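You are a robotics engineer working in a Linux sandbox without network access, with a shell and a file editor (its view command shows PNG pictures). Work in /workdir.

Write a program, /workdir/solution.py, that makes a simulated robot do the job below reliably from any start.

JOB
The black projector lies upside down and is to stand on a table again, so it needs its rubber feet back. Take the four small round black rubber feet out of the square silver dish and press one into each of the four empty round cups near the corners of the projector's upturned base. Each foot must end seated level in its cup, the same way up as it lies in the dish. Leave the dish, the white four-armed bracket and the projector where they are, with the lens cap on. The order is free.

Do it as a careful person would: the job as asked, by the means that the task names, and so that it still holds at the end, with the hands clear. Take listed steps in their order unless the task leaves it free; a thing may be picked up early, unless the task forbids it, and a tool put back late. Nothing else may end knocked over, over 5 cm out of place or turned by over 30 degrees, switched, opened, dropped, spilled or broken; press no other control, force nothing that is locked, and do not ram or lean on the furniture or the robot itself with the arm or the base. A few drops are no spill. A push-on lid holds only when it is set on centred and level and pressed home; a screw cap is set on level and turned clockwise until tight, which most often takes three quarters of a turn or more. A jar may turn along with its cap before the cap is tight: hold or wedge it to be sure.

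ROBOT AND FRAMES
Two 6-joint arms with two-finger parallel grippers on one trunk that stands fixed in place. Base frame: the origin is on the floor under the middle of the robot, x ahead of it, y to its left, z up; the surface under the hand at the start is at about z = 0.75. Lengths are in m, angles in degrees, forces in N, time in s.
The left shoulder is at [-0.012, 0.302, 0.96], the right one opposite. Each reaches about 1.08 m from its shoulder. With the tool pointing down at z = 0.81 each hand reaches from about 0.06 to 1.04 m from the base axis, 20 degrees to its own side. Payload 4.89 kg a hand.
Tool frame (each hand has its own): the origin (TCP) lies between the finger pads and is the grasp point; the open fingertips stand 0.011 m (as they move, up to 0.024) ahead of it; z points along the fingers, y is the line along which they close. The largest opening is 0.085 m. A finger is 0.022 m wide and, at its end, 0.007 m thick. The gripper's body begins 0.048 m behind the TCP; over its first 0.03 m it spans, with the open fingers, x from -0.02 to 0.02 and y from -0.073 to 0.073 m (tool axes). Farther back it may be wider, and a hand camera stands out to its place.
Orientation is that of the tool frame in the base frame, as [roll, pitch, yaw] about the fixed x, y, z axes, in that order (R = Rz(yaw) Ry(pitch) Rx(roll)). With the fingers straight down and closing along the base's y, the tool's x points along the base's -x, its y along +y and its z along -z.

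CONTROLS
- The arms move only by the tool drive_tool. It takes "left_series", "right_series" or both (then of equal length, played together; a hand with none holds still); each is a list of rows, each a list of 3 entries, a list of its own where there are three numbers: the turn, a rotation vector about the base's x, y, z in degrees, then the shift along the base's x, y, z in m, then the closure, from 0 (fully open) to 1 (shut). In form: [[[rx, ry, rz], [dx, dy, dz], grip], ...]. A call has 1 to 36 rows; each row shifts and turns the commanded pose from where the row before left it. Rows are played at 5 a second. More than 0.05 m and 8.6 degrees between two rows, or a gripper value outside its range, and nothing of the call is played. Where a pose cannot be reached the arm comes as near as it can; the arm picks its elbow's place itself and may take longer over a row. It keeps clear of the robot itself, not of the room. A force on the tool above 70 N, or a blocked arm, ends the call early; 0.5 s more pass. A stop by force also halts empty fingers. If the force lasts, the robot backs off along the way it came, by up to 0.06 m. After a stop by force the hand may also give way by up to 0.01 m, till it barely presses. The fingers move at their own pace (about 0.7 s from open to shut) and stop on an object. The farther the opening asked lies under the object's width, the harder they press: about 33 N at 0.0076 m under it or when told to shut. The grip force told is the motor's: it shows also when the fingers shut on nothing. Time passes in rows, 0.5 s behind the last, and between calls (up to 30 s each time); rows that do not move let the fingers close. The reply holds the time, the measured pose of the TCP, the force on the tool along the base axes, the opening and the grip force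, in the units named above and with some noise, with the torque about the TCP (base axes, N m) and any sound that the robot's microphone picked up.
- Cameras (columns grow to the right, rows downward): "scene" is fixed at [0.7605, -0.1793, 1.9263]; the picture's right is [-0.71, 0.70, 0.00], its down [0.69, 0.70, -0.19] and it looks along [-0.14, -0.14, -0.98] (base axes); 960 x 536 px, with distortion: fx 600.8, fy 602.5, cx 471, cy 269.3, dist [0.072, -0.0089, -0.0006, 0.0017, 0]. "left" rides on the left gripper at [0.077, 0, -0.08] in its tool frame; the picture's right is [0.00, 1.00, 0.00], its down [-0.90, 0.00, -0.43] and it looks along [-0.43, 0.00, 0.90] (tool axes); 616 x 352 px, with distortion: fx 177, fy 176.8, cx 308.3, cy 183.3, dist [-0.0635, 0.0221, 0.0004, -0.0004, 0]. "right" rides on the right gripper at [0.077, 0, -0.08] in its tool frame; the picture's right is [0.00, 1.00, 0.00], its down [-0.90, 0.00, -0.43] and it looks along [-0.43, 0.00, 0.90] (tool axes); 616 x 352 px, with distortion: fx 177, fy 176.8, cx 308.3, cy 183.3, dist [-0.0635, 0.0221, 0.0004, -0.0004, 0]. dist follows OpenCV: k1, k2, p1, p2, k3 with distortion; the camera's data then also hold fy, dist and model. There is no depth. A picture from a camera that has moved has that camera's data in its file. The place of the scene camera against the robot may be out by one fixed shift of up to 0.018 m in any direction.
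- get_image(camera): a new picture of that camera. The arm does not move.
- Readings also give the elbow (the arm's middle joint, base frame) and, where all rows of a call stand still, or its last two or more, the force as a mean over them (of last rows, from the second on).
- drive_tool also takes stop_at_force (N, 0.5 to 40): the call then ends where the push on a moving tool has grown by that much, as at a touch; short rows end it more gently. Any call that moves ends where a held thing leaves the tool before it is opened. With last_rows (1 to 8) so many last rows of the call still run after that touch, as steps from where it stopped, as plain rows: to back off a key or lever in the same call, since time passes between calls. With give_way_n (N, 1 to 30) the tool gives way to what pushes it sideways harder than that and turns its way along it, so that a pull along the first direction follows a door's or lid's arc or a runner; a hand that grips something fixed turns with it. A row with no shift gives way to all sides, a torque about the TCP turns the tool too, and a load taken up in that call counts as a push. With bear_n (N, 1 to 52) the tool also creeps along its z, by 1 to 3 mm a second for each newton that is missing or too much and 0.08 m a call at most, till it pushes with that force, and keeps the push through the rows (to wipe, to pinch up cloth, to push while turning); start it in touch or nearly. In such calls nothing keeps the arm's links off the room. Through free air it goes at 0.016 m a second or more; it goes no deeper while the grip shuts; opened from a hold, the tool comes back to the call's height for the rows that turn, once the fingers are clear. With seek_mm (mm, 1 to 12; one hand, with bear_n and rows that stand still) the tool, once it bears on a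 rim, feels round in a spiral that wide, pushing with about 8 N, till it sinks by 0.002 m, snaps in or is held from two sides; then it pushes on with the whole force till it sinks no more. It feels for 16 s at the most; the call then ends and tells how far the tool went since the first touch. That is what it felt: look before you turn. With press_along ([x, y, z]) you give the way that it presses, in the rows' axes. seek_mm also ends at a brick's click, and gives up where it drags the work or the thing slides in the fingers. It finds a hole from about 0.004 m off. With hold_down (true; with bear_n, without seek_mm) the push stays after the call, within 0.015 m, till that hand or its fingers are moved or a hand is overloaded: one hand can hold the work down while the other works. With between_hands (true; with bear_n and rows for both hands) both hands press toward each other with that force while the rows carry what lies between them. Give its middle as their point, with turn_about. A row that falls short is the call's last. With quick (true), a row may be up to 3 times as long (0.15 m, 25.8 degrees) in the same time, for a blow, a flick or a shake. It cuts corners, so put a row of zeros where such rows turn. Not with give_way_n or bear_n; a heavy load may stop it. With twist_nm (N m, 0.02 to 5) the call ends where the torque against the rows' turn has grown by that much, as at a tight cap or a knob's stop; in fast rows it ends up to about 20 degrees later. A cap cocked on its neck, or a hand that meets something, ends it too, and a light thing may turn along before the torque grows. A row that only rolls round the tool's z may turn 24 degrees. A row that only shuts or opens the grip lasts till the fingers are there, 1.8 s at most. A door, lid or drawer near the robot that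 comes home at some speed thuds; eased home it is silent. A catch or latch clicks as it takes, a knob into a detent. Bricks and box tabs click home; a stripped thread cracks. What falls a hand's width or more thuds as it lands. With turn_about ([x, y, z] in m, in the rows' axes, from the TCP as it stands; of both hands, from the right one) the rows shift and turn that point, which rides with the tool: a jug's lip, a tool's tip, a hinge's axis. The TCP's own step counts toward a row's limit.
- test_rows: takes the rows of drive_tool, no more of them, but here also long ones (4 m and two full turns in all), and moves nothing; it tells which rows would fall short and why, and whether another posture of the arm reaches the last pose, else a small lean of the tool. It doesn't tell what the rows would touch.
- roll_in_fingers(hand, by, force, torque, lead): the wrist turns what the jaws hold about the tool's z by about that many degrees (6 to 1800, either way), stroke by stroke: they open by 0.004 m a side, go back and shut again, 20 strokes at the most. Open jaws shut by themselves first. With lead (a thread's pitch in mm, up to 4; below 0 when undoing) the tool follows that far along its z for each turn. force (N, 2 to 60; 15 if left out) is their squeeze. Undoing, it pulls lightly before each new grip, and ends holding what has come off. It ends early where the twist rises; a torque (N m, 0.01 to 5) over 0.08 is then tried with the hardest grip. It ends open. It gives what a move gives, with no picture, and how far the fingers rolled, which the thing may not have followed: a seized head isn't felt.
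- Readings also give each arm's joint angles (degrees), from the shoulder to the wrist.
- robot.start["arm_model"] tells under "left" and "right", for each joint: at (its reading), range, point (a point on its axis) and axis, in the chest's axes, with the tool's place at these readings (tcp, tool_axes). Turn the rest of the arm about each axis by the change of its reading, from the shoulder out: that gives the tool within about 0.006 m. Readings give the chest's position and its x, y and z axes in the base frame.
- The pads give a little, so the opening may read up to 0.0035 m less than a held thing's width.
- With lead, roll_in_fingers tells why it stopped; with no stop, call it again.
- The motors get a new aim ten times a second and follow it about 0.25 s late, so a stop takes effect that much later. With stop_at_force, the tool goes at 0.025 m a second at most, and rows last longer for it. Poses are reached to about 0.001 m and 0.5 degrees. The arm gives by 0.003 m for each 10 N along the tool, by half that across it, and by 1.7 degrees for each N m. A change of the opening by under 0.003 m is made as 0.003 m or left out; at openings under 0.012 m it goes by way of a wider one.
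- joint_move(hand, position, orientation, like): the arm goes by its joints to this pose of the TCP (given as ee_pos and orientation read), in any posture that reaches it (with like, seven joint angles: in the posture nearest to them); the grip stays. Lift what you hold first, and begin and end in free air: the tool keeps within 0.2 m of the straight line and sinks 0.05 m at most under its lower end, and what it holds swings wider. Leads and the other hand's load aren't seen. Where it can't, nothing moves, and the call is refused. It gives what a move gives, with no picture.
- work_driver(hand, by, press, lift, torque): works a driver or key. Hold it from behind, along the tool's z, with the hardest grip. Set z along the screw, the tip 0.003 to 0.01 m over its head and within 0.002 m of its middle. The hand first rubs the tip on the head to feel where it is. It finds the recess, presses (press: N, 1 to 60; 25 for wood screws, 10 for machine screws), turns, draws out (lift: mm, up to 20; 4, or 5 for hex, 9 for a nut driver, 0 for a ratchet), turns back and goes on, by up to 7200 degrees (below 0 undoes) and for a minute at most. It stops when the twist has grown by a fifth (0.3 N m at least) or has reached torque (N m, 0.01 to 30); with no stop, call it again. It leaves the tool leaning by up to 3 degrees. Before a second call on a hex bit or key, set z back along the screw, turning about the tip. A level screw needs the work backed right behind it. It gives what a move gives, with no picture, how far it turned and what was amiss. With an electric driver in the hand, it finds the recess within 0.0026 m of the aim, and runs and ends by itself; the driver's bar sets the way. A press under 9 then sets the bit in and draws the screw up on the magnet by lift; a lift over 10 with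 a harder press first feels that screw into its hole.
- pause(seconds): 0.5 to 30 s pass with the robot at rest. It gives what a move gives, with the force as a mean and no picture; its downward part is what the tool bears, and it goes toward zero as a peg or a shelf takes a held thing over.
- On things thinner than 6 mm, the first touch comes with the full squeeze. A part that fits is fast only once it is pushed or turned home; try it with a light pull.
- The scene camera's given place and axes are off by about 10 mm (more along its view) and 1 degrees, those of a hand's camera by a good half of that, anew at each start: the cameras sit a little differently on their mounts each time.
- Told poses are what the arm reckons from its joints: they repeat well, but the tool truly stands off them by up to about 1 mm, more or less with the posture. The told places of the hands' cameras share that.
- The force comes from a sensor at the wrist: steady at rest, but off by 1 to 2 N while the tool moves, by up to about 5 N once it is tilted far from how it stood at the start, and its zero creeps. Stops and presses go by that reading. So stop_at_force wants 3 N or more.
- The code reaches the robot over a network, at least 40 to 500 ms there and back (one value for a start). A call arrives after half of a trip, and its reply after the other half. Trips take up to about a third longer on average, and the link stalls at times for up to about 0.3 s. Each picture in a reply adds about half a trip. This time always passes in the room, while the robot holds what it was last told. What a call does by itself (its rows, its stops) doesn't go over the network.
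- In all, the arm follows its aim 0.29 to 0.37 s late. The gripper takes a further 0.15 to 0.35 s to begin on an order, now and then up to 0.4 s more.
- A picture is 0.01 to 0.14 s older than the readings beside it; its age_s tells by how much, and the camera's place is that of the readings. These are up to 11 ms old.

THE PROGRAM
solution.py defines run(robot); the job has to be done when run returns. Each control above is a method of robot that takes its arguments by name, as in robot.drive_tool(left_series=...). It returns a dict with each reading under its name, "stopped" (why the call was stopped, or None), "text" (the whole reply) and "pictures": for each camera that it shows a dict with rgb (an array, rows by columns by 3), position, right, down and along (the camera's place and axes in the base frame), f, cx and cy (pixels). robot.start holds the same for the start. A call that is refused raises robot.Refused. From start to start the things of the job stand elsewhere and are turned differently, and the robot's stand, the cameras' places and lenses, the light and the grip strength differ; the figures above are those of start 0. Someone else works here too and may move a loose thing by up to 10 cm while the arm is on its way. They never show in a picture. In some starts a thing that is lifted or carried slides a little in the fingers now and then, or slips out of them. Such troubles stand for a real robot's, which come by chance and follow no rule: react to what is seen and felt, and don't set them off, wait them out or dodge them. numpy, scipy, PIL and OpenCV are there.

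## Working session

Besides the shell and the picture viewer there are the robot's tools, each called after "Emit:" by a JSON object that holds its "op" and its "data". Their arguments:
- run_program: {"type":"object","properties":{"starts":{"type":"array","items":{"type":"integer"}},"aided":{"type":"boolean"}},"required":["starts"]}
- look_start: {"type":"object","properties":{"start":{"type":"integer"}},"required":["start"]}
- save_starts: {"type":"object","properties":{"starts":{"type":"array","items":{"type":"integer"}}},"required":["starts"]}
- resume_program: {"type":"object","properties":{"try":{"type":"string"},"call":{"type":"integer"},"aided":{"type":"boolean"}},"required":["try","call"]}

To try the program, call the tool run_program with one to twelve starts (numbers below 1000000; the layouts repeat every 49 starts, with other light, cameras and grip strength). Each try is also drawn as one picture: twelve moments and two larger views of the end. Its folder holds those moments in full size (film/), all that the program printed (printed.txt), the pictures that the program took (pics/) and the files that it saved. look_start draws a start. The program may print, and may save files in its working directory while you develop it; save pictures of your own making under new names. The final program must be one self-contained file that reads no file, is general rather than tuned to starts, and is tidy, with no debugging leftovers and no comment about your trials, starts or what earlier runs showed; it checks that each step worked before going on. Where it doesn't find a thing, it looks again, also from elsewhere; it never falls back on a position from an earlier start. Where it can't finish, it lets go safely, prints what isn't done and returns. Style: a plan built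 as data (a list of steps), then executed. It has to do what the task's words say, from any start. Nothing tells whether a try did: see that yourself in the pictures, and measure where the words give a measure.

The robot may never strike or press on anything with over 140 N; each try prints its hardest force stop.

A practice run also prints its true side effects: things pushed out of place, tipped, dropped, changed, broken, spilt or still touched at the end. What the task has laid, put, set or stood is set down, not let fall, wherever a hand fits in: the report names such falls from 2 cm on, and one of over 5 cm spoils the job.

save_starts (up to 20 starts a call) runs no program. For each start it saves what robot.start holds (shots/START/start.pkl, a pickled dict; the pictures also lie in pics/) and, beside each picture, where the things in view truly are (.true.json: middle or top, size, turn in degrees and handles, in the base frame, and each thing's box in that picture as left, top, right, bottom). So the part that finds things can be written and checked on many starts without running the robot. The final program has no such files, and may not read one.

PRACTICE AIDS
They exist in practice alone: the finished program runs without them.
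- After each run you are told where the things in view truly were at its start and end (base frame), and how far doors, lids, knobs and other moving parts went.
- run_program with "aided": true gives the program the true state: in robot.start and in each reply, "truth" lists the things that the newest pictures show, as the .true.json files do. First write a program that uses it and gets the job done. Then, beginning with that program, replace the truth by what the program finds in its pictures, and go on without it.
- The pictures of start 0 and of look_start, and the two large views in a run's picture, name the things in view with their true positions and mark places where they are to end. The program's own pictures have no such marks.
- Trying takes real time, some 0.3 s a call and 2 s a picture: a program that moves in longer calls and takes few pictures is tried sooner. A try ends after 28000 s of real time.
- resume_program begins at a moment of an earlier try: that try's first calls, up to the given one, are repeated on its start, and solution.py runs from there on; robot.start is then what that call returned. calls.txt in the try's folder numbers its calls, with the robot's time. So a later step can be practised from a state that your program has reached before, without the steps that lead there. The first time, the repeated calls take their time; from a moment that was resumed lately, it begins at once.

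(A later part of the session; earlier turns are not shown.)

```bash
cd /workdir; sed -n 1,400p dev/p3_job.py
```

```text
# ---------------------------------------------------------------- the job

LEANS = (LEAN, LEAN + 8)
OTHER_TILTS = (58.0, 20.0, 5.0)
TURNING_TILTS = (69.0, -8.0)
CUP_SWINGS = (12, 20, 30, 45, 60, 80, 100, 120)
FOOT_SWINGS = (12, *range(20, 290, 10))
IMPOSSIBLE = 10.0  # the cost of a pose that leaves the hand no room
PRESS_FORCE = 45.0
NO_FOOT, PROUD = -0.0012, 0.0007  # heights felt in a cup, counted from a seated foot's
PINCH_HEIGHT, FIRM_WIDTH = 0.0006, 0.0098
OVER_TABLE, OVER_BASE, OVER_CUPS = 0.768, 0.8665, 0.877
CARRY_PACE, CLIMB_PACE = 0.018, 0.035
SURELY_SEEN, CLEARLY_SEEN, BARELY_SEEN = 0.72, 0.58, 0.45
CLOSE = 0.01  # how far round a spot a close look goes
TRIES, TRIES_AT_A_SPOT = 12, 6
# Views of the dish: turn, tilt, and the fingertips' place ahead, aside and above its middle.
CALIBRATION_VIEWS = ((0, 40, (-0.07, 0, 0.08)), (0, 40, (-0.06, 0, 0.025)), (0, 40, (-0.09, 0.03, 0.03)),
                     (30, 40, (-0.055, -0.03, 0.025)), (30, 15, (-0.045, 0, 0.025)),
                     (70, 15, (-0.045, 0, 0.03)), (0, 15, (-0.045, 0, 0.025)))
CUP_VIEWS = ((-0.045, 0, 0.012), (-0.03, 0.015, 0.012), (-0.027, -0.01, 0.012))
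FOOT_VIEW = (-0.025, 0, 0.014)
DISH_VIEWS = ((-0.07, 0, 0.035), (-0.06, 0.05, 0.035), (-0.06, -0.05, 0.035))
# Spots over which the projector's top is viewed, from its middle: away from the arm's base, and aside.
SURVEY = ((0.09, 0.0), (-0.06, 0.08), (-0.06, -0.08))

# Spots on which to turn a foot over, from the middle of the dish.
BENCHES = ((0, 0), (0.015, 0.1), (0.015, -0.1), (0.015, 0.14), (0.015, -0.14), (0.015, 0.18), (0.015, -0.18))
# Flat spots of the base beside a cup, counted inward from it.
LEDGES = ((0.012, 0.032), (0.012, 0.058), (0.04, 0.04))
# Where to feel for the mouth of a cup: ahead and aside of where it was seen, in mm.
PROBES = ((0, 0), (-1.2, 0), (1.2, 0), (-0.6, 1), (0.6, -1), (-0.6, -1), (0.6, 1),
          (-2.4, 0), (2.4, 0), (-1.8, 1), (1.8, -1), (-1.8, -1), (1.8, 1), (0, 2), (0, -2))

# A cup as measured: its centre, the hand's heading and tilt there, a felt spot of the base beside it,
# whether it is empty, and where its foot has been set down.
Target = collections.namedtuple("Target", "centre heading tilt ledge empty foot", defaults=(True, None))
# A loose foot: how clearly it was seen, its centre, its axis if it seems to stand on edge, and whether its top is dark.
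Foot = collections.namedtuple("Foot", "score centre axis upright")
Step = collections.namedtuple("Step", "action cup")


class Job:
    """What is known of the room, and the steps of the work."""

    def __init__(self, robot):
        self.robot = robot
        self.arms = [Arm(robot, "right"), Arm(robot, "left")]
        self.dish = self.projector = self.target = self.table_front = self.first_scene = None
        self.shares = {}  # the arm for each cup
        self.surveys = {}  # for each arm, poses with views of the projector while no foot lay on it
        self.mishaps = []  # where the fingers were when a step failed
        self.duds = []  # where a try at a foot came to nothing, and its heading
        self.seated, self.astray, self.vain_searches = set(), False, 0

    # Finding the dish and the projector

    def scene(self):
        for arm in self.arms:
            arm.park()
        return View(self.robot.get_image(camera="scene")["pictures"]["scene"])

    def look_over(self, xy, back, height):
        arm, middle = self.arm, at_height(xy, height)
        headings = [arm.heading_at(middle, swing) for swing in CUP_SWINGS]
        poses = [(middle - back * about_z(heading)[:, 0], heading, LEAN) for heading in headings]
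        arm.travel(*min(poses, key=lambda pose: max(0.5, arm.strain(*pose))))
        return arm.look()

    def guesses(self, see, known):
        """Rough places of a thing: where it was, then by the scene camera, then by hand from high up."""
        if known is not None:
            yield known
        for xy in (None, None, (0.6, -0.25), (0.6, 0.1), (0.85, -0.25), (0.8, 0.1)):
            if xy is None:
                place = see(self.scene(), (0.65, 0.0), 0.47)
            else:
                xy = (xy[0], self.arm.sign * xy[1])
                place = see(self.look_over(xy, 0.12, 1.05), xy, 0.25)
            if place is not None:
                yield place

    def find(self, name, see, known):
        for guess in self.guesses(see, known):
            for back, height in ((0.11, 0.94), (0.2, 1.04)):
                view = self.look_over(guess.xy, back, height)
                place = see(view, guess.xy, 0.16)
                if place is not None:
                    return place, view
        raise Trouble(f"the {name} is not in sight")

    def find_projector(self):
        self.projector, _ = self.find("projector", see_projector, self.projector)
        dbg('projector', tproj(self.projector))  #dbg

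    def find_dish(self):
        self.dish, view = self.find("dish", see_dish, self.dish)
        projector = see_projector(view, self.projector.xy, 0.16)
        dbg('dish', tdish(self.dish), tproj(projector))  #dbg
        if projector is not None and apart(projector.xy, self.projector.xy) > 0.025:
            known = self.projector
            self.find_projector()
            if apart(known.xy, self.projector.xy) > 0.008:
                raise Trouble("the projector has been moved")

    def relief(self, points):
        """The height of what stands at these points."""
        in_dish = np.abs(self.dish.local(points)).max(-1)
        return np.select([beside(self.projector, points) == 0, in_dish < DISH_HALF + 0.002, points[..., 0] > self.table_front],
                         [projector_height(self.projector.local(points)),
                          np.interp(in_dish, DISH_WALL, (DISH_FLOOR, DISH_RIM)), TABLE], 0.0)

    # Choosing arm and heading

    def ledges(self, cup):
        return [self.projector.point(CUPS[cup] - np.sign(CUPS[cup]) * inward, BASE) for inward in LEDGES]

    def way_to_cup(self, arm, cup):
        """Cost, heading and tilt of the easiest way for an arm to work at a cup."""
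        centre = self.projector.point(CUPS[cup], CUP_RIM)
        ways = []
        for swing, tilt in itertools.product(CUP_SWINGS, LEANS):
            heading = arm.heading_at(centre, swing)
            points = [centre + about_z(heading) @ offset for offset in ([0.004, 0, -0.03], [0.004, 0, 0.03], [-0.05, 0, 0.03])]
            strain = max(arm.strain(point, heading, tilt) for point in points + self.ledges(cup)[:1])
            ways.append((strain + swing / 600 + abs(tilt - LEAN) / 60, heading, tilt))
        return min(ways)

    def way_to_foot(self, arm, point, *tilts):
        """Cost and heading of the easiest way to work at a point of a surface, clear of what is round it."""
        ways = []
        for swing in FOOT_SWINGS:
            heading = arm.heading_at(point, swing)
            poses = [(point + about_z(heading) @ offset, heading, tilt)
                     for offset in ((0, 0, 0), FOOT_VIEW) for tilt in tilts]
            room = min(arm.clearance(*pose, self.projector) for pose in poses) if point[2] < HOUSING - 0.03 else 1.0
            underside = point + UNDERSIDE @ attitude(heading, tilts[0]).T
            snag = np.maximum(self.relief(underside) - underside[:, 2] - 0.001, 0)
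            failed = sum(apart(point, dud) < 0.006 and abs(heading - way) < 15 for dud, way in self.duds)
            strain = max(arm.strain(*pose) for pose in poses + [(at_height(point, CLEAR_HEIGHT), heading, LEAN)])
            ways.append((strain + abs(swing - 20) / 1000 + 0.4 * failed + max(0.0, 0.03 - room) / 0.025
                         + (snag.max() + 3 * snag.mean()) / 0.005 + IMPOSSIBLE * (room < 0.004 or strain > 1.3), heading))
        return min(ways)

    def way_to_stray(self, foot, tilt):
        """Heading and tilt at which to get at a stray foot; that tilt is liked best."""
        floor = foot - FOOT_HEIGHT / 2 * UP
        ways = [self.way_to_foot(self.arm, floor, lean) + (lean,) for lean in (tilt, *OTHER_TILTS)]
        cost, heading, tilt = min(ways, key=lambda way: way[0] + 0.3 * (way[2] != tilt))
        dbg('  way', round(cost, 2), round(self.arm.swing_at(foot, heading)), round(heading), tilt)  #dbg
        if cost > IMPOSSIBLE:
            self.duds += [(foot, heading)] * TRIES_AT_A_SPOT
            raise Trouble("the stray foot is out of reach")
        return heading, tilt

    def bench(self):
        """The best spot on which to turn a foot over, and the heading for that."""
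        spots = [at_height(xy, self.relief(xy)) for xy in self.dish.xy + BENCHES]
        ways = [self.way_to_foot(self.arm, spot, *TURNING_TILTS) + (spot,) for spot in spots if TABLE <= spot[2] < DISH_RIM]
        cost, heading, spot = min(ways, key=lambda way: way[0] + apart(way[2], self.dish.xy))
        dbg('  bench', round(cost, 2), mm(spot[:2] - self.dish.xy), round(self.arm.swing_at(spot, heading)))  #dbg
        if cost > IMPOSSIBLE:
            raise Trouble("there is no room to turn a foot over")
        return spot, heading

    def share_out(self):
        """Settles which arm does which of the open cups."""
        cups, costs = [cup for cup in CUPS if cup not in self.seated], {}
        for arm, cup in itertools.product(self.arms, cups):
            at_cup, _, tilt = self.way_to_cup(arm, cup)
            costs[arm, cup] = max(at_cup, self.way_to_foot(arm, self.dish.point((0, 0), DISH_FLOOR), tilt)[0])

        def total(choice):
            each = [costs[pair] for pair in zip(choice, cups)]
            return sum(cost + 10 * (cost > 1.1) for cost in each) + sum(
                0.4 if not arm.calibrated else 0.0 for arm in set(choice))
        self.shares = dict(zip(cups, min(itertools.product(self.arms, repeat=len(cups)), key=total)))
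        dbg('share', *['%s %.2f cup %d/%d;' % (a.side[0], costs[a, c], a.swing_at(self.projector.point(CUPS[c], 0), self.way_to_cup(a, c)[1]) + .5, self.way_to_cup(a, c)[2]) for c, a in self.shares.items()])  #dbg

    def use(self, arm):
        for other in self.arms:
            if other is not arm:
                other.park()
        self.arm = arm

    def is_near_and_clear(self, point, heading, tilt):
        """Whether the hand can go straight to a pose, without a wide swing and clear of dish and projector."""
        arm = self.arm
        return abs(arm.swing_at(point, heading) - arm.swing_at(arm.point, arm.heading)) < 100 and all(
            pose[0][2] > DISH_RIM + 0.003 and arm.clearance(*pose, self.projector) > 0.01 and arm.strain(*pose) < 1.2
            for pose in arm.path(arm.pose, (point, heading, tilt), 0.015))

    def approach(self, *pose):
        if pose[0][2] < HOUSING - 0.02 and self.arm.clearance(*pose, self.projector) < 0.002:
            raise Trouble("there is no room for the hand beside the projector")
        (self.arm.move if self.is_near_and_clear(*pose) else self.arm.travel)(*pose)

    def stand(self, spot, heading, tilt, offset):
        """The pose at an offset from a spot, or as much higher as the projector calls for."""
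        point = spot + about_z(heading) @ offset
        while point[2] < CLEAR_HEIGHT and self.arm.clearance(point, heading, tilt, self.projector) < 0.012:
            point[2] += 0.01
        return self.arm.eased(point, heading, tilt)

    def look_from_near(self, *where):
        self.approach(*self.stand(*where))
        return self.arm.look()

    def calibrate(self, arm):
        """Finds how a hand camera really sits, from views of the feet in the dish."""
        self.use(arm)
        self.find_projector()
        self.find_dish()
        middle = self.dish.point((0, 0), DISH_FLOOR)
        sightings, feet, mount = [], None, np.zeros(6)
        swing = arm.swing_at(middle, self.way_to_foot(arm, middle, LEAN)[1])

        def misses(unknown):
            spots = unknown[6:].reshape(-1, 3)
            return np.concatenate([v.mounted(unknown[:6]).project(spots[k]) - pixel for v, k, pixel in sightings] + [
                unknown[:3] * 30, unknown[3:6] * 15, (spots[:, 2] - DISH_FLOOR - FOOT_HEIGHT / 2) * 150])
        for turn, tilt, offset in CALIBRATION_VIEWS:
            heading = min((arm.heading_at(middle, swing + either) for either in (turn, -turn)),
                          key=lambda way: max(0.7, arm.strain(middle + about_z(way) @ offset, way, tilt)))
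            view = self.look_from_near(middle, heading, tilt, offset).mounted(mount)
            dish = see_dish(view, self.dish.xy, 0.04)
            seen = [] if dish is None else see_feet(view, dish)
            dbg('  cal', len(seen), round(arm.point[2], 3))  #dbg
            if not seen:
                continue
            if feet is None:
                feet = np.array(seen)
            shifts = [s - f for s in seen for f in feet if apart(s, f) < 0.016]
            for centre in seen:
                gaps = np.linalg.norm(feet + (np.median(shifts, 0) if shifts else 0) - centre, axis=1)
                if gaps.min() < 0.005:
                    sightings.append((view, gaps.argmin(), view.project(centre)))
            fit = least_squares(misses, np.append(mount, feet), x_scale=0.001, loss="soft_l1", f_scale=0.4)
            mount, feet = fit.x[:6], fit.x[6:].reshape(-1, 3)
        if len({id(view) for view, _, _ in sightings}) < 5:
            raise Trouble("too few views of the feet to check the camera")
        dbg('calibrated', arm.side, len(sightings), round(fit.fun[:2 * len(sightings)].std(), 2), mm(mount[:3]), np.degrees(mount[3:]).round(2), [tfoot(f) for f in feet])  #dbg
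        if fit.fun[:2 * len(sightings)].std() > 0.5:
            raise Trouble("the views of the feet disagree")
        rubber = np.median([view.mounted(mount).brightness(feet[k]) for view, k, _ in sightings])
        arm.mount, arm.pale, arm.calibrated = mount, np.sqrt(235 * rubber), True

    # Finding feet

    def foot_in_dish(self, tilt):
        """The centre of the handiest foot that lies dark side up in the dish, or None."""
        arm = self.arm
        middle = self.dish.point((0, 0), DISH_FLOOR)
        heading = self.way_to_foot(arm, middle, tilt)[1]
        for offset in DISH_VIEWS:
            view = self.look_from_near(middle, heading, tilt, offset)
            dish = see_dish(view, self.dish.xy, 0.04)
            if dish is None:
                self.dish = None
                raise Trouble("the dish is not where it was")
            self.dish = dish
            feet = [foot for foot in see_feet(view, dish) if view.brightness(foot) < arm.pale]
            if feet:
                foot = min(feet, key=lambda f: self.way_to_foot(arm, at_height(f, DISH_FLOOR), tilt)[0]
                           + 20 * min(apart(f, dish.xy), 0.02))
                spot = at_height(foot, DISH_FLOOR)
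                view = self.look_from_near(spot, self.way_to_foot(arm, spot, tilt)[1], tilt, FOOT_VIEW)
                foot, radius, share = fit_circle(view, foot, FOOT_RADIUS, DARK, span=0.003)
                dbg('foot', len(feet), tfoot(foot), mm(radius), round(share, 2))  #dbg
                if share > 0.8 and abs(radius / FOOT_RADIUS - 1) < 0.15:
                    return foot
        return None

    def inspect(self, xy, half, heading=None):
        """Looks at a spot from two sides. Gives the loose feet within half of it, the clearest first."""
        arm = self.arm
        spot = at_height(xy, floor_under(self.relief(xy)))
        if heading is None:
            heading = self.way_to_foot(arm, spot + 0.03 * UP, LEAN)[1]
        offsets = [(-0.03 - half, aside, 0.03) for aside in (-0.025, 0.025)]
        if max(arm.strain(*self.stand(spot, heading, LEAN, offset)) for offset in offsets) > 1.2:
            return []
        try:
            views = [self.look_from_near(spot, heading, LEAN, offset) for offset in offsets]
        except Trouble:
            self.recover()
            return []
        floors = {TABLE, DISH_FLOOR} if half > CLOSE or spot[2] < DISH_RIM else {spot[2]}
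        feet = []
        for found in (see_flat_feet(views, spot, half, self.relief), see_feet_on_edge(views, spot, half, self.relief, floors)):
            for score, centre, axis in sorted(found, key=lambda foot: -foot[0]):
                is_new = all(apart(centre, other.centre) > 0.01 for other in feet)
                is_sticker = to_nearest(self.projector.local(centre), ROUND_STICKERS) < 0.004
                is_dud = sum(apart(centre, dud) < 0.004 for dud, _ in self.duds) >= TRIES_AT_A_SPOT
                if is_new and score > BARELY_SEEN and not (is_sticker or is_dud):
                    upright = max(view.brightness(centre + 0.002 * UP) for view in views) < arm.pale
                    feet.append(Foot(score, centre, axis, upright))
        dbg('  inspect', spot, half, [('F' if f.axis is None else 'E', float(round(f.score, 2)), int(f.upright), tfoot(f.centre)) for f in feet[:3]], tfoot(spot))  #dbg
        return feet

    def is_free_ground(self, spot):
        """Whether a spot is on the projector or by the lane between it and the dish, where nothing else stands."""
        lane = np.linspace(self.dish.xy, self.projector.xy, 20)
        lane = [self.dish.xy, *lane[beside(self.projector, lane) > 0]]
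        return self.relief(spot) > 0 and (beside(self.projector, spot) < 0.005 or to_nearest(spot[:2], lane) < 0.14)

    def survey(self):
        """Takes views of the projector's top, against which a stray foot will show."""
        arm, axes = self.arm, about_z(self.arm.bearing(self.projector.xy))[:2, :2]
        self.surveys[arm] = []
        for offset in SURVEY:
            view = self.look_over(self.projector.xy + axes @ offset, 0.13, CLEAR_HEIGHT)
            self.surveys[arm].append((arm.pose, view))

    def changed_spots(self, pairs, half, cell, offset=0.0):
        """Where something small has come to lie between the two views of some pairs, the plainest first."""
        heights = np.arange(PROJECTOR_TOP, TABLE - 0.001, -0.001)
        cups = [self.projector.point(local, CUP_RIM) for local in CUPS.values()]
        changes = []
        for before, after in pairs:
            for strength, point in see_changes(before, after, self.projector.point((0, 0), BASE), half, cell):
                ray = point + offset + np.outer((heights - BASE) / (after.position[2] - BASE), after.position - point)
                spot = ray[np.argmax((heights < self.relief(ray) + 0.003) | (heights < TABLE + 0.003))]
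                if self.is_free_ground(spot) and apart(spot, self.dish.xy) > 0.06 and min(apart(spot, c) for c in cups) > 0.01:
                    changes.append((strength, spot))
        while changes:
            groups = [[other for other in changes if apart(spot, other[1]) < 0.008] for _, spot in changes]
            strengths, spots = zip(*max(groups, key=lambda group: sum(strength for strength, _ in group)))
            spot = np.average(spots, 0, strengths)
            changes = [other for other in changes if apart(spot, other[1]) > 0.012]
            dbg('  change', np.round(strengths, 2), mm(self.projector.local(spot)).round(), tfoot(spot))  #dbg
            yield spot

    def leads(self):
        """Spots to search for a stray foot, the likeliest first: how far round each, and how clear a find must be."""
        arm, pairs = self.arm, []
        yield from ((point, 0.06, SURELY_SEEN) for point in self.mishaps[-1:])
        arm.rise()
        arm.move(grip=SHUT)
        for pose, before in self.surveys.get(arm, ()):
            arm.travel(*pose)
            pairs.append((before, arm.look()))
        for point in itertools.islice(self.changed_spots(pairs, 0.25, 0.001), 3):
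            yield point, CLOSE, BARELY_SEEN
        for index, point in reversed(list(enumerate(self.mishaps[:-1]))):
            if all(apart(point, later) > 0.025 for later in self.mishaps[index + 1:]):
                yield point, 0.06, CLEARLY_SEEN
        yield self.dish.xy, 0.06, CLEARLY_SEEN
        view = self.scene()
        seen = see_projector(view, (0.65, 0.0), 0.47)
        offset = np.append(self.projector.xy - (self.projector if seen is None else seen).xy, 0)
        for point in itertools.islice(self.changed_spots([(self.first_scene, view)], 0.5, 0.0015, offset), 4):
            yield point, 0.03, CLEARLY_SEEN
        for local in itertools.product((-0.1, 0.0, 0.1), (-0.07, 0.06)):
            yield self.projector.point(local, BASE), 0.07, CLEARLY_SEEN
        grid = [self.dish.xy + step for step in itertools.product(np.arange(0, 0.35, 0.1), np.arange(-0.3, 0.35, 0.1))]
        for point in sorted(grid, key=lambda point: apart(point, self.projector.xy)):
            if self.relief(point) == TABLE:
                yield point, 0.06, CLEARLY_SEEN

    def search(self):
        """Finds a foot that has strayed. A doubtful find counts only when there is no clear one anywhere."""
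        examined, feet = [], []
        for spot, half, enough in self.leads() if self.vain_searches < 2 else ():
            for foot in self.inspect(spot, half)[:2] if self.is_free_ground(spot) else ():
                if half > CLOSE:
                    if any(apart(foot.centre, other) < 0.005 for other in examined):
                        continue
                    examined.append(foot.centre)
                    foot = next(iter(self.inspect(foot.centre, CLOSE)), foot if foot.score > SURELY_SEEN else None)
                if foot is not None:
                    if foot.score > enough:
                        return foot
                    feet.append(foot)
        if not feet:
            self.vain_searches += 1
            raise Trouble("no loose foot is in sight")
        return max(feet, key=lambda foot: foot.score)

    # Handling feet

    def pinch(self, foot, heading, tilt, height=None, least_width=0.0):
        """Takes a foot by its sides, at a height or else just over the floor as it is felt.

        A grip that reads narrow has only the foot's edge. Then it lets go again and gives False.
        """
        arm, axes = self.arm, about_z(heading)
        aim = foot - axes[:, 0] * 0.002 * np.tan(np.radians(45 - tilt))
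        self.duds.append((foot, heading))
        arm.move(grip=OPEN, rest=0)
        self.approach(aim + 0.014 * UP, heading, tilt)
        before = arm.look() if apart(foot, self.dish.xy) < 0.07 else None
        if height is None:
            arm.move(aim + 0.005 * UP)
            height = arm.touch(0.014)[2] + PINCH_HEIGHT
            if height > foot[2] + 0.0003:
                raise Trouble("the fingers met something beside the foot")
```

```bash
cd /workdir; sed -n 401,800p dev/p3_job.py
```

```text
        arm.settle(at_height(aim, height))
        arm.move(grip=PINCH, rest=2)
        dbg('grip floor', mm(height - foot[2]), 'up', mm(arm.measured()[2] - height), arm.reading('width'), arm.reading('gripper_force'))  #dbg
        if not arm.holds_foot():
            raise Trouble("the fingers missed the foot")
        if arm.reading("width") < least_width:
            arm.release()
            return False
        self.duds.pop()
        arm.load = axes.T @ (foot - arm.measured())
        low = arm.point
        arm.move(aim + 0.014 * UP, pace=0.007)
        if before is not None and has_moved(self.dish, before, arm.look()):
            self.peel(low)
            raise Trouble("the foot stuck to the dish and had to be peeled off")
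        dbg('held', mm(arm.load), 'true', theld(arm, True))  #dbg
        return True

    def peel(self, low):
        """Sets the dish back, rocks the held foot till its sticky side comes away, and leaves it there."""
        arm, tilt = self.arm, self.arm.tilt
        arm.move(low, pace=0.005, yields=True)
        for lean in (min(tilt + 22, TURNING_TILTS[0]), tilt - 28, tilt):
            if arm.clearance(low, arm.heading, lean, self.projector) > 0.002 and arm.strain(low, arm.heading, lean) < 1.3:
                arm.move(tilt=lean, pace=0.013, yields=True)
        arm.release()

    def hazard(self, start, end):
        """How bad a stretch is for a foot that may fall: flat, open ground is best."""
        points = np.linspace(start, end, 40)
        by_wall = beside(self.projector, points) < 0.03
        by_edge = points[:, 0] < self.table_front + 0.035
        return apart(start, end) * np.mean(np.where(self.relief(points) == BASE, 0.15, 0.2 + by_wall + by_edge))

    def low_stretch(self, start, toward, swing):
        """How far the hand can go from start toward a point at the height of start."""
        arm, reached = self.arm, start
        for point in np.linspace(start, at_height(toward, start[2]), 40):
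            pose = point, arm.heading_at(point, swing), arm.tilt
            if arm.clearance(*pose, self.projector) < 0.018 or arm.strain(*pose) > 0.8:
                break
            reached = point
        return reached

    def bring(self, end, heading):
        """Carries a foot to a point, as low over the table and the projector as they allow."""
        arm = self.arm
        arm.rise(OVER_TABLE, pace=CARRY_PACE)
        if end[2] > HOUSING or not self.is_near_and_clear(end, heading, arm.tilt):
            first, last = arm.swing_at(arm.point, arm.heading), arm.swing_at(end, heading)
            ways = [self.projector.point(local, OVER_CUPS)
                    for local in itertools.product(np.linspace(-0.085, 0.085, 7), np.linspace(-0.025, 0.07, 5))]
            via = min(ways, key=lambda point: self.hazard(arm.point, point) + self.hazard(point, end))
            low, climb, descent = at_height(via, OVER_BASE), self.low_stretch(arm.point, via, first), self.low_stretch(end, via, last)
            legs = [(first, [climb]), (first, [at_height(climb, OVER_CUPS + 0.003), via, low]), (last, [low])]
            if end[2] < HOUSING:
                legs.append((last, [via, at_height(descent, OVER_CUPS + 0.003), descent]))
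            for swing, points in legs:
                poses = [(point, arm.heading_at(point, swing), arm.tilt) for point in points]
                poses = [pose for pose in poses if arm.strain(*pose) < 1.2]
                is_wide_turn = abs(arm.swing_at(arm.point, arm.heading) - swing) > 25
                if poses and (is_wide_turn or np.linalg.norm(poses[-1][0] - arm.point) > 0.001):
                    arm.follow(poses, CLIMB_PACE if abs(points[-1][2] - arm.point[2]) > 0.05 else CARRY_PACE, rest=0)
                dbg_drop(self, points, climb, via)  #dbg
        arm.move(end, heading, pace=CARRY_PACE, rest=0)

    def let_go(self):
        """Sets the held foot on what is below it. Gives the point at which the fingers opened."""
        point = self.arm.touch(0.022)
        self.arm.release()
        return point

    def put_down(self, spot):
        """Sets the held foot down in the dish or on the table."""
        arm, above = self.arm, at_height(spot, OVER_TABLE)
        heading = arm.heading_at(spot, arm.swing_at(arm.point, arm.heading))
        if arm.clearance(spot, heading, arm.tilt, self.projector) < 0.015 or arm.strain(spot, heading, arm.tilt) > 1:
            cost, heading = self.way_to_foot(arm, spot, arm.tilt)
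            if cost > IMPOSSIBLE:
                raise Trouble("there is no room to set the foot down")
        self.bring(above, heading)
        self.mishaps.append(self.let_go())
        self.astray = False

    def lies_flat(self, foot):
        """Touches a foot from above. One that stands on its edge is tipped over, away from any wall."""
        arm, floor = self.arm, foot.centre - FOOT_HEIGHT / 2 * UP
        heading, tilt = self.way_to_stray(foot.centre, LEAN)
        self.duds.append((foot.centre, heading))
        arm.move(grip=SHUT, rest=0)
        self.approach(floor + 0.018 * UP, heading, tilt)
        height = arm.touch(0.026)[2] - floor[2]
        dbg('  lies', mm(height), tilt, theld(arm, True), foot.axis)  #dbg
        is_flat, is_on_edge = (abs(height - size) < 0.0025 for size in (FOOT_HEIGHT, 2 * FOOT_RADIUS))
        if is_flat:
            self.duds.pop()
        elif not is_on_edge:
            self.duds += self.duds[-1:] * (TRIES_AT_A_SPOT // 2 - 1)
        else:
            axis = about_z(heading)[:, 0] if foot.axis is None else foot.axis
            way = min((axis, -axis), key=lambda way: abs(self.relief(floor + 0.015 * way) - floor[2]) - 0.001 * way[0])
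            arm.move(arm.point + 0.009 * way - 0.001 * UP, pace=0.003, yields=True)
        arm.shift(up=0.014, pace=0.007, rest=0)
        return is_flat

    def turn_over(self, foot, bench, heading):
        """Turns a foot onto its edge and, unless it falls flat by itself, on from there."""
        arm, ahead = self.arm, about_z(heading)[:, 0]
        for _ in range(2):
            self.pinch(foot, heading, TURNING_TILTS[0])
            arm.move(at_height(bench, OVER_TABLE + 0.002) - 0.004 * ahead, tilt=TURNING_TILTS[1], pace=0.03)
            foot = at_height(self.let_go(), foot[2]) + 0.003 * ahead
            self.mishaps.append(foot)
            dbg('  turned', theld(arm, True))  #dbg
            if any(seen.axis is None and seen.score > CLEARLY_SEEN for seen in self.inspect(foot, 0.02, heading)):
                return

    def take_stray(self, tilt):
        """Takes up a stray foot if it is fit to be carried as it lies. Else it is brought a step nearer to that."""
        foot = self.search()
        self.mishaps.append(foot.centre)
        if (foot.axis is not None or foot.score < SURELY_SEEN) and not self.lies_flat(foot):
            return False
        bench, heading = (self.dish.point((0, 0), DISH_FLOOR), None) if foot.upright else self.bench()
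        if foot.axis is None and not foot.upright and apart(foot.centre, bench) < 0.012:
            self.turn_over(foot.centre, bench, heading)
            return False
        self.pinch(foot.centre, *self.way_to_stray(foot.centre, tilt))
        if foot.axis is None and foot.upright and self.arm.tilt == tilt:
            return True
        self.put_down(bench)
        return False

    def sight_cup(self, guess):
        """The cup's centre from its brass insert or, where its floor glares, from that. Else None."""
        view = self.arm.look()
        for radius in (BRASS_RADIUS, CUP_RADIUS):
            centre, size, share = fit_circle(view, guess, radius, BRASS, span=0.0025)
            dbg('  cup', tcup(centre), 'vs guess', mm(centre - guess)[:2], mm(size), round(share, 2))  #dbg
            right_size = min(abs(size - BRASS_RADIUS), abs(size - CUP_RADIUS)) < 0.0005
            if share > 0.8 and right_size and apart(centre, guess) < 0.005:
                return centre
        return None

    def locate_cup(self, guess, heading):
        """The centre of an empty cup from three views of it, or None."""
        sights = []
        for offset in CUP_VIEWS:
            self.arm.move(guess + about_z(heading) @ offset)
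            sights.append(self.sight_cup(guess))
        sights = [centre for centre in sights if centre is not None]
        return np.median(sights, 0) if sights else None

    def feel_ledge(self, cup):
        """A free spot of the base beside a cup, at the height at which the arm feels it."""
        arm = self.arm
        for spot in self.ledges(cup):
            arm.rise(OVER_CUPS)
            arm.move(at_height(spot, OVER_CUPS), rest=0)
            arm.move(spot + 0.008 * UP)
            ledge = arm.touch(0.013)
            if abs(ledge[2] - BASE) < 0.0022:
                return ledge
        raise Trouble("the projector's base is not at its height")

    def as_felt(self, height):
        """A height at the cup as the arm reckons it."""
        return height + self.target.ledge[2] - BASE

    def feel_foot(self, ahead):
        """Touches what stands in the cup. Gives how much higher it is than a seated foot."""
        arm, target = self.arm, self.target
        arm.rise(PROJECTOR_TOP + 0.006)
        arm.settle(at_height(target.centre, PROJECTOR_TOP + 0.006) + ahead * about_z(target.heading)[:, 0], 0.0006)
        return arm.touch(0.013)[2] - self.as_felt(PROJECTOR_TOP)

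    def press_home(self, ahead):
        """Presses on the foot and feels across its near and far part. Gives where it still stands proud, or None."""
        if self.feel_foot(ahead) < NO_FOOT:
            raise Trouble("no foot is in the cup")
        self.arm.bear_down(PRESS_FORCE)
        heights = {part: self.feel_foot(part) for part in (-0.0025, 0.0025)}
        dbg('  heights', mm(list(heights.values())), tall(self.arm) and tseat(self.target.centre))  #dbg
        return max(heights, key=heights.get) if max(heights.values()) > PROUD else None

    # The steps

    def prepare(self, _):
        """Finds the things and shares the cups out among the arms."""
        view = self.first_scene = self.scene()
        self.projector = next(self.guesses(see_projector, see_projector(view, (0.65, 0.0), 0.47)), None)
        self.dish = next(self.guesses(see_dish, see_dish(view, (0.65, 0.0), 0.47)), None)
        if self.projector is None or self.dish is None:
            raise Trouble("the dish or the projector is not in sight")
        self.table_front = self.dish.xy[0] - DISH_HALF - 0.02
        self.share_out()
        for arm in self.arms[::-1]:
            if arm in self.shares.values() and not arm.calibrated:
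                self.calibrate(arm)

    def measure(self, cup):
        """Finds the cup, feels the height of the base beside it, and makes sure that it is empty."""
        self.use(self.shares[cup])
        arm = self.arm
        if not arm.calibrated:
            self.calibrate(arm)
        arm.move(grip=SHUT)
        self.find_projector()
        guess = self.projector.point(CUPS[cup], CUP_FLOOR)
        cost, heading, tilt = self.way_to_cup(arm, cup)
        if cost > 1.3:
            self.share_out()
            if self.shares[cup] is not arm:
                raise Trouble("the cup is out of this arm's reach")
        if not self.mishaps or arm not in self.surveys:
            self.survey()
        arm.travel(at_height(guess, CLEAR_HEIGHT) - 0.04 * about_z(heading)[:, 0], heading, tilt)
        centre = self.locate_cup(guess, heading)
        is_felt = self.target is not None and apart(self.target.centre, guess) < 0.003
        ledge = self.target.ledge if is_felt else self.feel_ledge(cup)
        self.target = Target(guess if centre is None else centre, heading, tilt, ledge)
        if centre is None and self.feel_foot(0.0) > NO_FOOT:
            self.target = self.target._replace(empty=False)
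        dbg('  level', mm(self.target.ledge[2] - BASE), 'local', mm(self.projector.local(self.target.centre) - CUPS[cup]))  #dbg

    def fetch(self, _):
        """Takes up a foot: one that has strayed, or else one from the dish."""
        arm, tilt = self.arm, self.target.tilt
        if not self.target.empty:
            return
        arm.rise(grip=OPEN)
        self.find_dish()
        dbg_fetch(self)  #dbg
        for _ in range(7):
            foot = None if self.astray else self.foot_in_dish(tilt)
            if foot is not None:
                self.pinch(foot, self.way_to_foot(arm, at_height(foot, DISH_FLOOR), tilt)[1], tilt)
            if foot is not None or self.take_stray(tilt):
                self.astray = False
                return
        raise Trouble("no foot could be got dark side up")

    def carry(self, _):
        """Sets the foot down on the base beside its cup."""
        target = self.target
        if target.empty:
            dbg_carry(self)  #dbg
            self.bring(at_height(target.ledge, OVER_BASE), target.heading)
            self.target = target._replace(foot=self.let_go())

    def aim(self, _):
        """Looks at the cup again, in case it has shifted."""
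        target = self.target
        if target.empty:
            self.arm.rise(OVER_CUPS)
            centre = self.locate_cup(target.centre, target.heading)
            if centre is not None:
                self.target = target._replace(centre=centre)

    def regrip(self, _):
        """Takes the foot again, higher up, so that it can reach into the cup."""
        arm, target, foot = self.arm, self.target, self.target.foot
        if not target.empty:
            return
        for height, least_width in ((0.0012, FIRM_WIDTH), (0.001, FIRM_WIDTH), (0.0008, 0.0)):
            arm.move(at_height(foot, BASE + 0.0146) - 0.036 * about_z(target.heading)[:, 0])
            view = arm.look()
            points, scores = roundness(view, at_height(foot, BASE + FOOT_HEIGHT), 0.005, 0.00025)
            seen = points[np.unravel_index(scores.argmax(), scores.shape)]
            dbg('  ledge', round(scores.max(), 2), tfoot(seen), 'guess', tfoot(foot), 'bright', round(view.brightness(seen)), round(arm.pale))  #dbg
            if view.brightness(seen) > arm.pale:
                raise Trouble("the foot has turned over")
            foot = at_height(seen if scores.max() > 0.4 else foot, BASE + FOOT_HEIGHT / 2)
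            if self.pinch(foot, target.heading, target.tilt, target.ledge[2] + height, least_width):
                return

    def insert(self, _):
        """Feels for the mouth of the cup with the foot, and lets it go only once it has sunk in."""
        arm, target = self.arm, self.target
        if not target.empty:
            return
        axes, rim = about_z(target.heading), self.as_felt(CUP_RIM)
        aim = at_height(target.centre, rim + 0.005) - axes[:, 0] * (arm.load[0] + 0.0003)
        aim = aim + dbg_miss(self)  #dbg
        arm.move(aim + 0.003 * UP, pace=0.015, rest=0)
        for ahead, aside in PROBES:
            arm.settle(aim + axes @ [ahead / 1000, aside / 1000, 0], (0.0005, 0.0005, 0.001))
            height = arm.touch(0.009)[2]
            dbg('  try', ahead, aside, 'over rim', mm(height - rim), theld(arm, True))  #dbg
            if dbg_forced(): height = 0  #dbg
            if height < rim + 0.0006:
                arm.release(AJAR)
                return
            arm.shift(up=0.004, rest=0)
        raise Trouble("the foot does not go into the cup")

    def press(self, cup):
        """Presses the foot home and checks that it is there, dark side up and level."""
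        arm, target = self.arm, self.target
        top = at_height(target.centre, PROJECTOR_TOP)
        arm.rise(OVER_CUPS)
        arm.move(top + about_z(target.heading) @ (-0.027, 0, 0.008))
        upright = arm.look().brightness(top) < arm.pale
        dbg('  released', tseat(top), upright)  #dbg
        arm.move(top + 0.008 * UP, grip=SHUT)
        proud = 0.0
        for _ in range(2 if upright else 0):
            proud = self.press_home(proud)
            arm.rise(OVER_CUPS)
            if proud is None:
                self.seated.add(cup)
                return
        self.pinch(top, target.heading, target.tilt, self.as_felt(CUP_RIM) + 0.0005)
        raise Trouble("the foot did not sit right in its cup")

    def recover(self):
        """Gets the hand clear after a failed step. A foot that it still holds goes back into the dish."""
        arm, self.astray = self.arm, True
        for _ in range(3):
            self.mishaps.append(arm.point)
            try:
                if arm.way_back is not None:
                    arm.move(*arm.way_back)
                if arm.load is not None:
                    self.find_projector()
                    self.find_dish()
                    self.put_down(self.dish.point((0, 0), DISH_FLOOR))
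                if arm.grip == PINCH:
                    arm.move(grip=OPEN, rest=2)
                arm.rise()
                return
            except Trouble as trouble:
                print(f"While getting clear: {trouble}.")

    def finish(self):
        """Sets down what a hand may still hold and takes both hands away."""
        for arm in self.arms:
            try:
                if arm.load is not None:
                    arm.touch(arm.point[2] - TABLE + 0.003)
                    arm.move(grip=OPEN, rest=2)
                arm.park()
            except Trouble as trouble:
                print(f"While taking the hands away: {trouble}.")


def steps_for(cup):
    return [Step(action, cup) for action in (Job.measure, Job.fetch, Job.carry, Job.aim, Job.regrip, Job.insert, Job.press)]


def execute(job, plan):
    """Works through the steps. When one fails, its cup is begun again: at once, and every third time after the others."""
    whole, plan, failures = plan, list(plan), collections.Counter()
    while plan:
        step = plan.pop(0)
        dbg('==', step.action.__name__, step.cup, job.arm.reply['clock'])  #dbg
        try:
            step.action(job, step.cup)
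        except (Trouble, ValueError) as trouble:
            print(f"{step.action.__name__} ({step.cup or 'all cups'}): {trouble}.")
            dbg('TROUBLE', step.action.__name__, trouble, 'at', job.arm.measured(), tall(job.arm))  #dbg
            job.recover()
            failures[step.cup] += 1
            again = [other for other in whole if other.cup == step.cup and failures[step.cup] < TRIES]
            plan = [other for other in plan if other.cup != step.cup]
            plan = again + plan if failures[step.cup] % 3 else plan + again


def run(robot):
    job = Job(robot)
    execute(job, [Step(Job.prepare, None)])
    order = sorted(job.shares, key=lambda cup: job.shares[cup] is not job.arm)
    execute(job, [step for cup in order for step in steps_for(cup)])
    job.finish()
    job.scene(); dbg('END', tall())  #dbg
    missing = [cup for cup in CUPS if cup not in job.seated]
    print(f"Not done: no foot is seated in these cups: {', '.join(missing)}." if missing else "All four feet are seated.")
```

```bash
cd /workdir; cat dev/hook.py dev/keys.py dev/tests.py; cat /tmp/t10.py; cat /tmp/t11.py; cat dev/tr2.sh; cat dev/logs.py; ls runs | tail -20
```

```text
# ---- development only
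import pickle, sys
np.set_printoptions(precision=4, suppress=True, linewidth=200)
LOG, TRUE = [], {'now': [], 'all': {}}
def dbg(*a): LOG.append(('say', ' '.join(map(str, a))))
def mm(v): return (np.asarray(v) * 1000).round(1)
def _named(n): return [t for t in TRUE['now'] if n in t['name']]
def _near(n, p, key='centre'):
    T = _named(n)
    return min(T, key=lambda t: np.linalg.norm(np.array(t[key]) - p)) if T else None
def tdish(d):
    t = TRUE['all'].get('screw dish')
    return None if not t or d is None else (mm(d.xy - t['centre'][:2]).tolist(), d.yaw)
def tproj(d):
    t = TRUE['all'].get('projector')
    return d and (t and (mm(d.xy - t['centre'][:2]).tolist(), round((d.yaw - t['yaw'] + 180) % 360 - 180, 1)) or 'found')
def tfoot(p):
    t = _near('rubber foot', p); return t and mm(p - t['centre']).tolist()
def tcup(p):
    t = _near('foot cup', p, 'top'); return t and mm(p - t['top'])[:2].tolist()
def theld(arm, fresh=False):
    if fresh and TRUE['all']: arm.look()
    t = _near('rubber foot', arm.measured())
    return t and (mm(about_z(arm.heading).T @ (t['centre'] - arm.measured())).tolist(), t['tilt'])
def tseat(p):
    t, c = _near('rubber foot', p), _near('foot cup', p, 'top')
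    return t and c and (mm(np.array(t['centre']) - c['top']).tolist(), t['tilt'])
def tall(arm=None):
    if arm and TRUE['all']: arm.look()
    return [(t['centre'], t['tilt']) for t in _named('rubber foot')]
EV = {'n': 0}
def _event():
    t = TRUE['all'].get('projector')
    if not t: return None
    EV.setdefault('plan', TESTS.get(min(KEYS, key=lambda k: apart(KEYS[k], t['centre']) + abs((KEYS[k][2] - t['yaw'] + 180) % 360 - 180) / 1000), {}))
    return EV['plan'].get(EV['n'])
def _done(): dbg('TEST', EV['plan'].pop(EV['n']))
def dbg_fetch(job):
    EV['n'] = len(job.seated) + 1
    if _event() == 'flip':
        _done(); job.turn_over(job.foot_in_dish(LEAN))
def dbg_carry(job):
    """('put', local x, y [, 'edge']) sets the held foot on the projector and raises; x,y in mm, or relative to the cup with 'cup'."""
    e, arm = _event(), job.arm
    if not isinstance(e, dict): return
    _done(); P = job.projector
    loc = np.array(e['at']) / 1000.0
    if e.get('cup'): c = P.local(job.target.centre); loc = c - np.sign(c) * loc
    spot = P.point(loc, 0); spot[2] = job.relief(spot)
    for _ in range(e.get('turn', 0) // 2):
        bench, heading = job.bench(); job.put_down(bench); f = job.inspect(bench, 0.02, heading)[0]; job.turn_over(f.centre, bench, heading)
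        f = job.inspect(job.mishaps[-1], 0.02, heading)[0]; job.pinch(f.centre, *job.way_to_stray(f.centre, LEAN))
    if e.get('turn') == 1:
        bench, heading = job.bench(); job.put_down(bench); f = job.inspect(bench, 0.02, heading)[0]; job.pinch(f.centre, heading, TURNING_TILTS[0])
        arm.move(arm.point + 0.004 * UP, tilt=LEAN, pace=0.02)
    tilt = -8 if e.get('turn') == 1 else arm.tilt
    cost, heading = job.way_to_foot(arm, spot, tilt)
    job.bring(P.point((0, 0.02), OVER_BASE + 0.003), arm.heading_at(P.xy, arm.swing_at(spot, heading))); arm.rise(OVER_CUPS + 0.003)
    arm.move(at_height(spot, OVER_CUPS + 0.003), heading, tilt, pace=0.02); arm.move(spot + 0.012 * UP, pace=0.01); job.let_go(); arm.rise()
    arm.shift(ahead=-0.02, aside=0.015)
    dbg('PUT', round(cost, 2), [(mm(P.local(c)).round(), c[2], t) for c, t in tall(arm) if c[2] > 0.8 and c[2] != 0.868])
    raise Trouble('test')
def dbg_miss(job):
    if isinstance(_event(), tuple):
        d = about_z(job.arm.heading) @ [_event()[0] / 1000, _event()[1] / 1000, 0]; _done(); return d
    return 0
def dbg_drop(job, points, climb, via):
    e, arm = _event(), job.arm
    if not isinstance(e, str) or points[0] is not climb or arm.point[2] > 0.8: return
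    top = at_height(climb, OVER_CUPS); h = lambda p: arm.heading_at(p, arm.swing_at(arm.point, arm.heading))
    if e in ('high', 'edge', 'via'): arm.move(top)
    if e == 'mid': arm.move(at_height(climb, 0.82))
    if e == 'edge':
        for p in np.linspace(top, via, 60):
            if beside(job.projector, p) == 0: break
        arm.move(p, h(p))
    if e == 'via': arm.move(via, h(via))
    _done()
    job.robot.drive_tool(**{arm.side + '_series': [[[0, 0, 0], [0, 0, 0], g] for g in (OPEN, OPEN, OPEN, PINCH, PINCH)]})
    arm.move()
class TimeUp(Exception): pass
class Spy:
    def __init__(s, r): s._r = r; s.last = r.start; s._note(r.start)
    def __getattr__(s, k): return getattr(s._r, k)
    def _note(s, L):
        if 'truth' in L:
            TRUE['now'] = L['truth']; TRUE['all'].update({t['name']: t for t in L['truth']})
    def drive_tool(s, **k):
        s.last = s._r.drive_tool(**k)
        if s.last['clock'] > LIMIT: raise TimeUp
        heard = [x for x in s.last if 'sound' in x or 'heard' in x or 'microphone' in x]
        if heard: dbg('SOUND', [(x, s.last[x]) for x in heard], s.last['clock'])
        return s.last
    def get_image(s, camera):
        L = s._r.get_image(camera=camera); s._note(L)
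        f = sys._getframe(1); names = []
        while f and len(names) < 4: names.append(f.f_code.co_name); f = f.f_back
        arm = sys._getframe(1).f_locals.get('self')
        if 'theld' not in names and 'tall' not in names:
            LOG.append(('pic', dict(where=names, cam=camera, pic=L['pictures'][camera], truth=L.get('truth'), mount=getattr(arm, 'mount', np.zeros(6)),
                                    point=arm.measured() if hasattr(arm, 'measured') else None, heading=getattr(arm, 'heading', None), tilt=getattr(arm, 'tilt', None), grip=getattr(arm, 'grip', None), clock=s.last.get('clock'))))
        return L
_run = run
def run(robot):
    try: _run(Spy(robot))
    except TimeUp: pass
    except Exception: import traceback; dbg('CRASH', traceback.format_exc()); sys.stdout.write('CRASH')
    finally:
        pickle.dump(LOG, open('log.pkl', 'wb')); open('dbg.txt', 'w').write('\n'.join(e for k, e in LOG if k == 'say') + '\n')
def dbg_forced(): return any(k == 'say' and e.startswith('TEST (') and e.endswith('1)') and e.count(',') == 2 for k, e in LOG[-3:])
KEYS = {0: [0.636, -0.359, -171.0], 1: [0.627, 0.297, -3.0], 2: [0.885, -0.01, -80.0], 3: [0.821, -0.05, -81.0], 4: [0.613, -0.33, -164.0], 5: [0.87, 0.163, -82.0], 6: [0.915, -0.046, -78.0], 7: [0.596, 0.305, 28.0], 8: [0.842, -0.14, -87.0], 9: [0.662, 0.266, 55.0], 10: [0.821, 0.068, -73.0], 11: [0.855, 0.146, -67.0], 12: [0.745, 0.201, -23.0], 13: [0.833, 0.077, -17.0], 14: [0.661, 0.268, 3.0], 15: [0.856, 0.123, -34.0], 16: [0.625, -0.285, 178.0], 17: [0.652, 0.3, -35.0], 18: [0.922, 0.104, -27.0], 19: [0.899, 0.113, -50.0], 20: [0.78, -0.095, 177.0], 21: [0.85, 0.139, -77.0], 22: [0.663, 0.206, -12.0], 23: [0.824, 0.002, -29.0], 24: [0.962, 0.099, -110.0], 25: [0.848, 0.072, -115.0], 26: [0.646, 0.271, -26.0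], 27: [0.913, 0.062, -124.0], 28: [0.592, 0.326, 1.0], 29: [0.846, 0.069, -124.0], 30: [0.655, 0.251, 16.0], 31: [0.716, 0.199, -16.0], 32: [0.791, 0.046, -21.0], 33: [0.901, 0.007, -70.0], 34: [0.829, -0.019, -75.0], 35: [0.955, 0.187, -9.0], 36: [0.638, 0.323, 49.0], 37: [0.963, 0.0, -96.0], 38: [0.893, 0.107, -104.0], 39: [0.682, 0.15, -23.0]}
C = lambda x, y, **k: dict(at=(x, y), cup=True, **k)
A = lambda x, y, **k: dict(at=(x, y), **k)
TESTS = {0: {1: A(-32, 38), 2: C(15, 0), 3: A(-60, 130), 4: A(40, -20, turn=1)},
         7: {1: A(-50, 5), 2: A(-80, -110), 3: C(0, 15), 4: A(60, 50, turn=1)},
         4: {1: A(0, 25), 2: A(140, 20), 3: C(11, 11), 4: A(85, 130, turn=2)},
         8: {1: C(6, 14), 2: A(-140, 20), 3: A(10, 50), 4: C(10, 12, turn=2)},
         16: {1: A(70, 20), 2: A(20, 122), 3: A(-20, -115), 4: A(-19, -56, turn=1)},
         10: {1: A(-70, 60), 2: C(14, 5), 3: A(-100, -100), 4: A(-60, 20, turn=2)}}
LIMIT = 2600
import sys,glob,time; sys.path[:0]=['/workdir/dev']
from logs import *
class J(Job):
    def __init__(s,S):
        s.projector=Place(S['pr']['centre'],S['pr']['yaw']); s.dish=Place(S['dish']['centre'],S['dish']['yaw']); s.table_front=s.dish.xy[0]-.065
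def in_sight(view, points, relief):
    rays = (view.position - points) / (view.position - points)[..., 2:]
    return view.shows(points) & np.all([relief(points + rays * up) < points[..., 2] + up + 0.001 for up in (0.004, 0.008, 0.05, 0.09)], 0)
def prep(j,pairs,half,cell):
    points = pairs[0][0].from_above(j.projector.point((0,0),BASE), half, cell)[0]
    ground=j.relief(points); points[..., 2] = ground + FOOT_HEIGHT / 2
    out=[]
    for before, after in pairs:
        shown = in_sight(after, points, j.relief) & (ground>0) & (ground<PROJECTOR_TOP)
        old, new = (lightness(v.sample(points)) for v in (before, after))
        out.append((old,new,shown))
    return points,out
def fuse(out,cell,blur=.0018,k=.15,sig=.012,pw=.5,tol=3):
    total=count=0
    for old,new,shown in out:
        old,new=(cv2.GaussianBlur(x,(0,0),blur/cell).mean(2) for x in (old,new))
        q=np.linspace(0,100,21); new=np.interp(new,np.percentile(new[shown],q),np.percentile(old[shown],q)).astype(np.float32)
        high,low=cv2.dilate(old,disc(tol)),cv2.erode(old,disc(tol))
        change=np.maximum(np.maximum(new-high,low-new),0)
        change=cv2.morphologyEx(change,cv2.MORPH_TOPHAT,disc(.02/cell))
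        change=change/(sig+k*cv2.dilate(high-low,disc(.005/cell)))
        total=total+shown*cv2.dilate(np.sqrt(change),disc(.004/cell)); count=count+shown
    return cv2.GaussianBlur(total/np.maximum(count,1)**pw,(0,0),.002/cell)
if __name__=='__main__':
    D=[]
    for f in sorted(glob.glob('/tmp/sv_035*.pkl')):
        last=None
        for n,S in enumerate(pickle.load(open(f,'rb'))):
            j=J(S); cups=[j.projector.point(c,.868) for c in CUPS.values()]
            ft=lambda es:{tuple(t['centre']):t['tilt'] for e in es for t in e['truth'] or [] if 'rubber foot' in t['name'] and min(apart(t['centre'],c) for c in cups)>.004 and apart(t['centre'],j.dish.xy)>.06}
            T={c:t for c,t in ft(S['after']).items()}; key=(sorted(T),S['before'][0]['clock'])
            if key==last and n>3: continue
            last=key
            pairs=[(V(a).mounted(b['mount']),V(b)) for a,b in zip(S['before'],S['after'])]
            pts,out=prep(j,pairs,.25,.001)
            ok=(np.abs(j.dish.local(pts)).max(-1)>.06)&(to_nearest(j.projector.local(pts),CUPS.values())>.011)&(beside(j.projector,pts)<.06)
            D.append((S['run'][4:],n,j,T,pts.astype(np.float32),out,ok))
    pickle.dump(D,open('/tmp/svD.pkl','wb')); print(len(D))
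import sys; sys.path[:0]=['/tmp']
from t10 import *; import t10, __main__; __main__.J=J
D=pickle.load(open('/tmp/svD.pkl','rb'))
def ev(verbose,**kw):
    tr=[];fa=[]
    for run,n,j,T,pts,out,ok in D:
        m=fuse(out,.001,**kw)*ok; pk=peaks(m,12,.3); P=pts[pk]; v=m[pk]; o=np.argsort(-v); P,v=P[o],v[o]
        hit=[(round(float(v[i]),1),int(i),round(apart(P[i],c)*1000),mm(j.projector.local(np.array(c))).round().astype(int).tolist(),t) for c,t in T.items() for i in [np.argmin([apart(p,c) for p in P])]]
        F=[(round(float(x),1),mm(j.projector.local(p)).round().astype(int).tolist()) for p,x in zip(P,v) if all(apart(p,c)>.012 for c in T)][:2]
        if verbose: print(run,n,hit,'F',F)
        tr+=[h[0] if h[2]<8 else 0 for h in hit]; fa.append(F[0][0])
    print(kw,'true',np.percentile(tr,[5,10,25,50]).round(1),'false',np.percentile(fa,[50,75,90,100]).round(1))
ev(1)
#!/bin/bash
# story without empty looks and changes
/workdir/dev/tr.sh $1 1 5000 400 | grep -v "^ change\|^ inspect.*\] 0\.0[0-9]* \[\] \|^ ledge\|^ try\|^ heights" | sed -E 's/\) ?, \(.[FE].*\)\] /)] /; s/ \[[-0-9., ]*\]$//' | cut -c1-${4:-140} | sed -n "${2:-1},+${3:-40}p"
import sys,pickle; sys.path[:0]=['/tmp','/workdir/dev']
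from sol import *; from view import grid,gam,crop
def load(run): return pickle.load(open(f'/workdir/runs/{run}/log.pkl','rb'))
def pics(run): return [e for k,e in load(run) if k=='pic']
def V(e): return View(e["pic"],None if e["cam"]=="scene" else e["mount"])
def top(v,c,heading=0,half=.012,cell=.0001,g=.6):
    s=np.arange(-half,half,cell); X=np.stack(np.meshgrid(-s,-s,[0.],indexing='ij'),-1)[:,:,0]@about_z(heading).T+c
    return np.ascontiguousarray(gam(np.clip(v.sample(X),0,255),g)[:,:,::-1])
def label(im,t): cv2.putText(im,str(t),(3,14),0,.45,(0,255,255),1); return im
032_start0
032_start1
032_start10
032_start11
032_start12
032_start16
032_start21
032_start32
032_start4
032_start6
032_start7
032_start8
033_start14
034_start8
035_start0
035_start10
035_start16
035_start4
035_start7
035_start8
```

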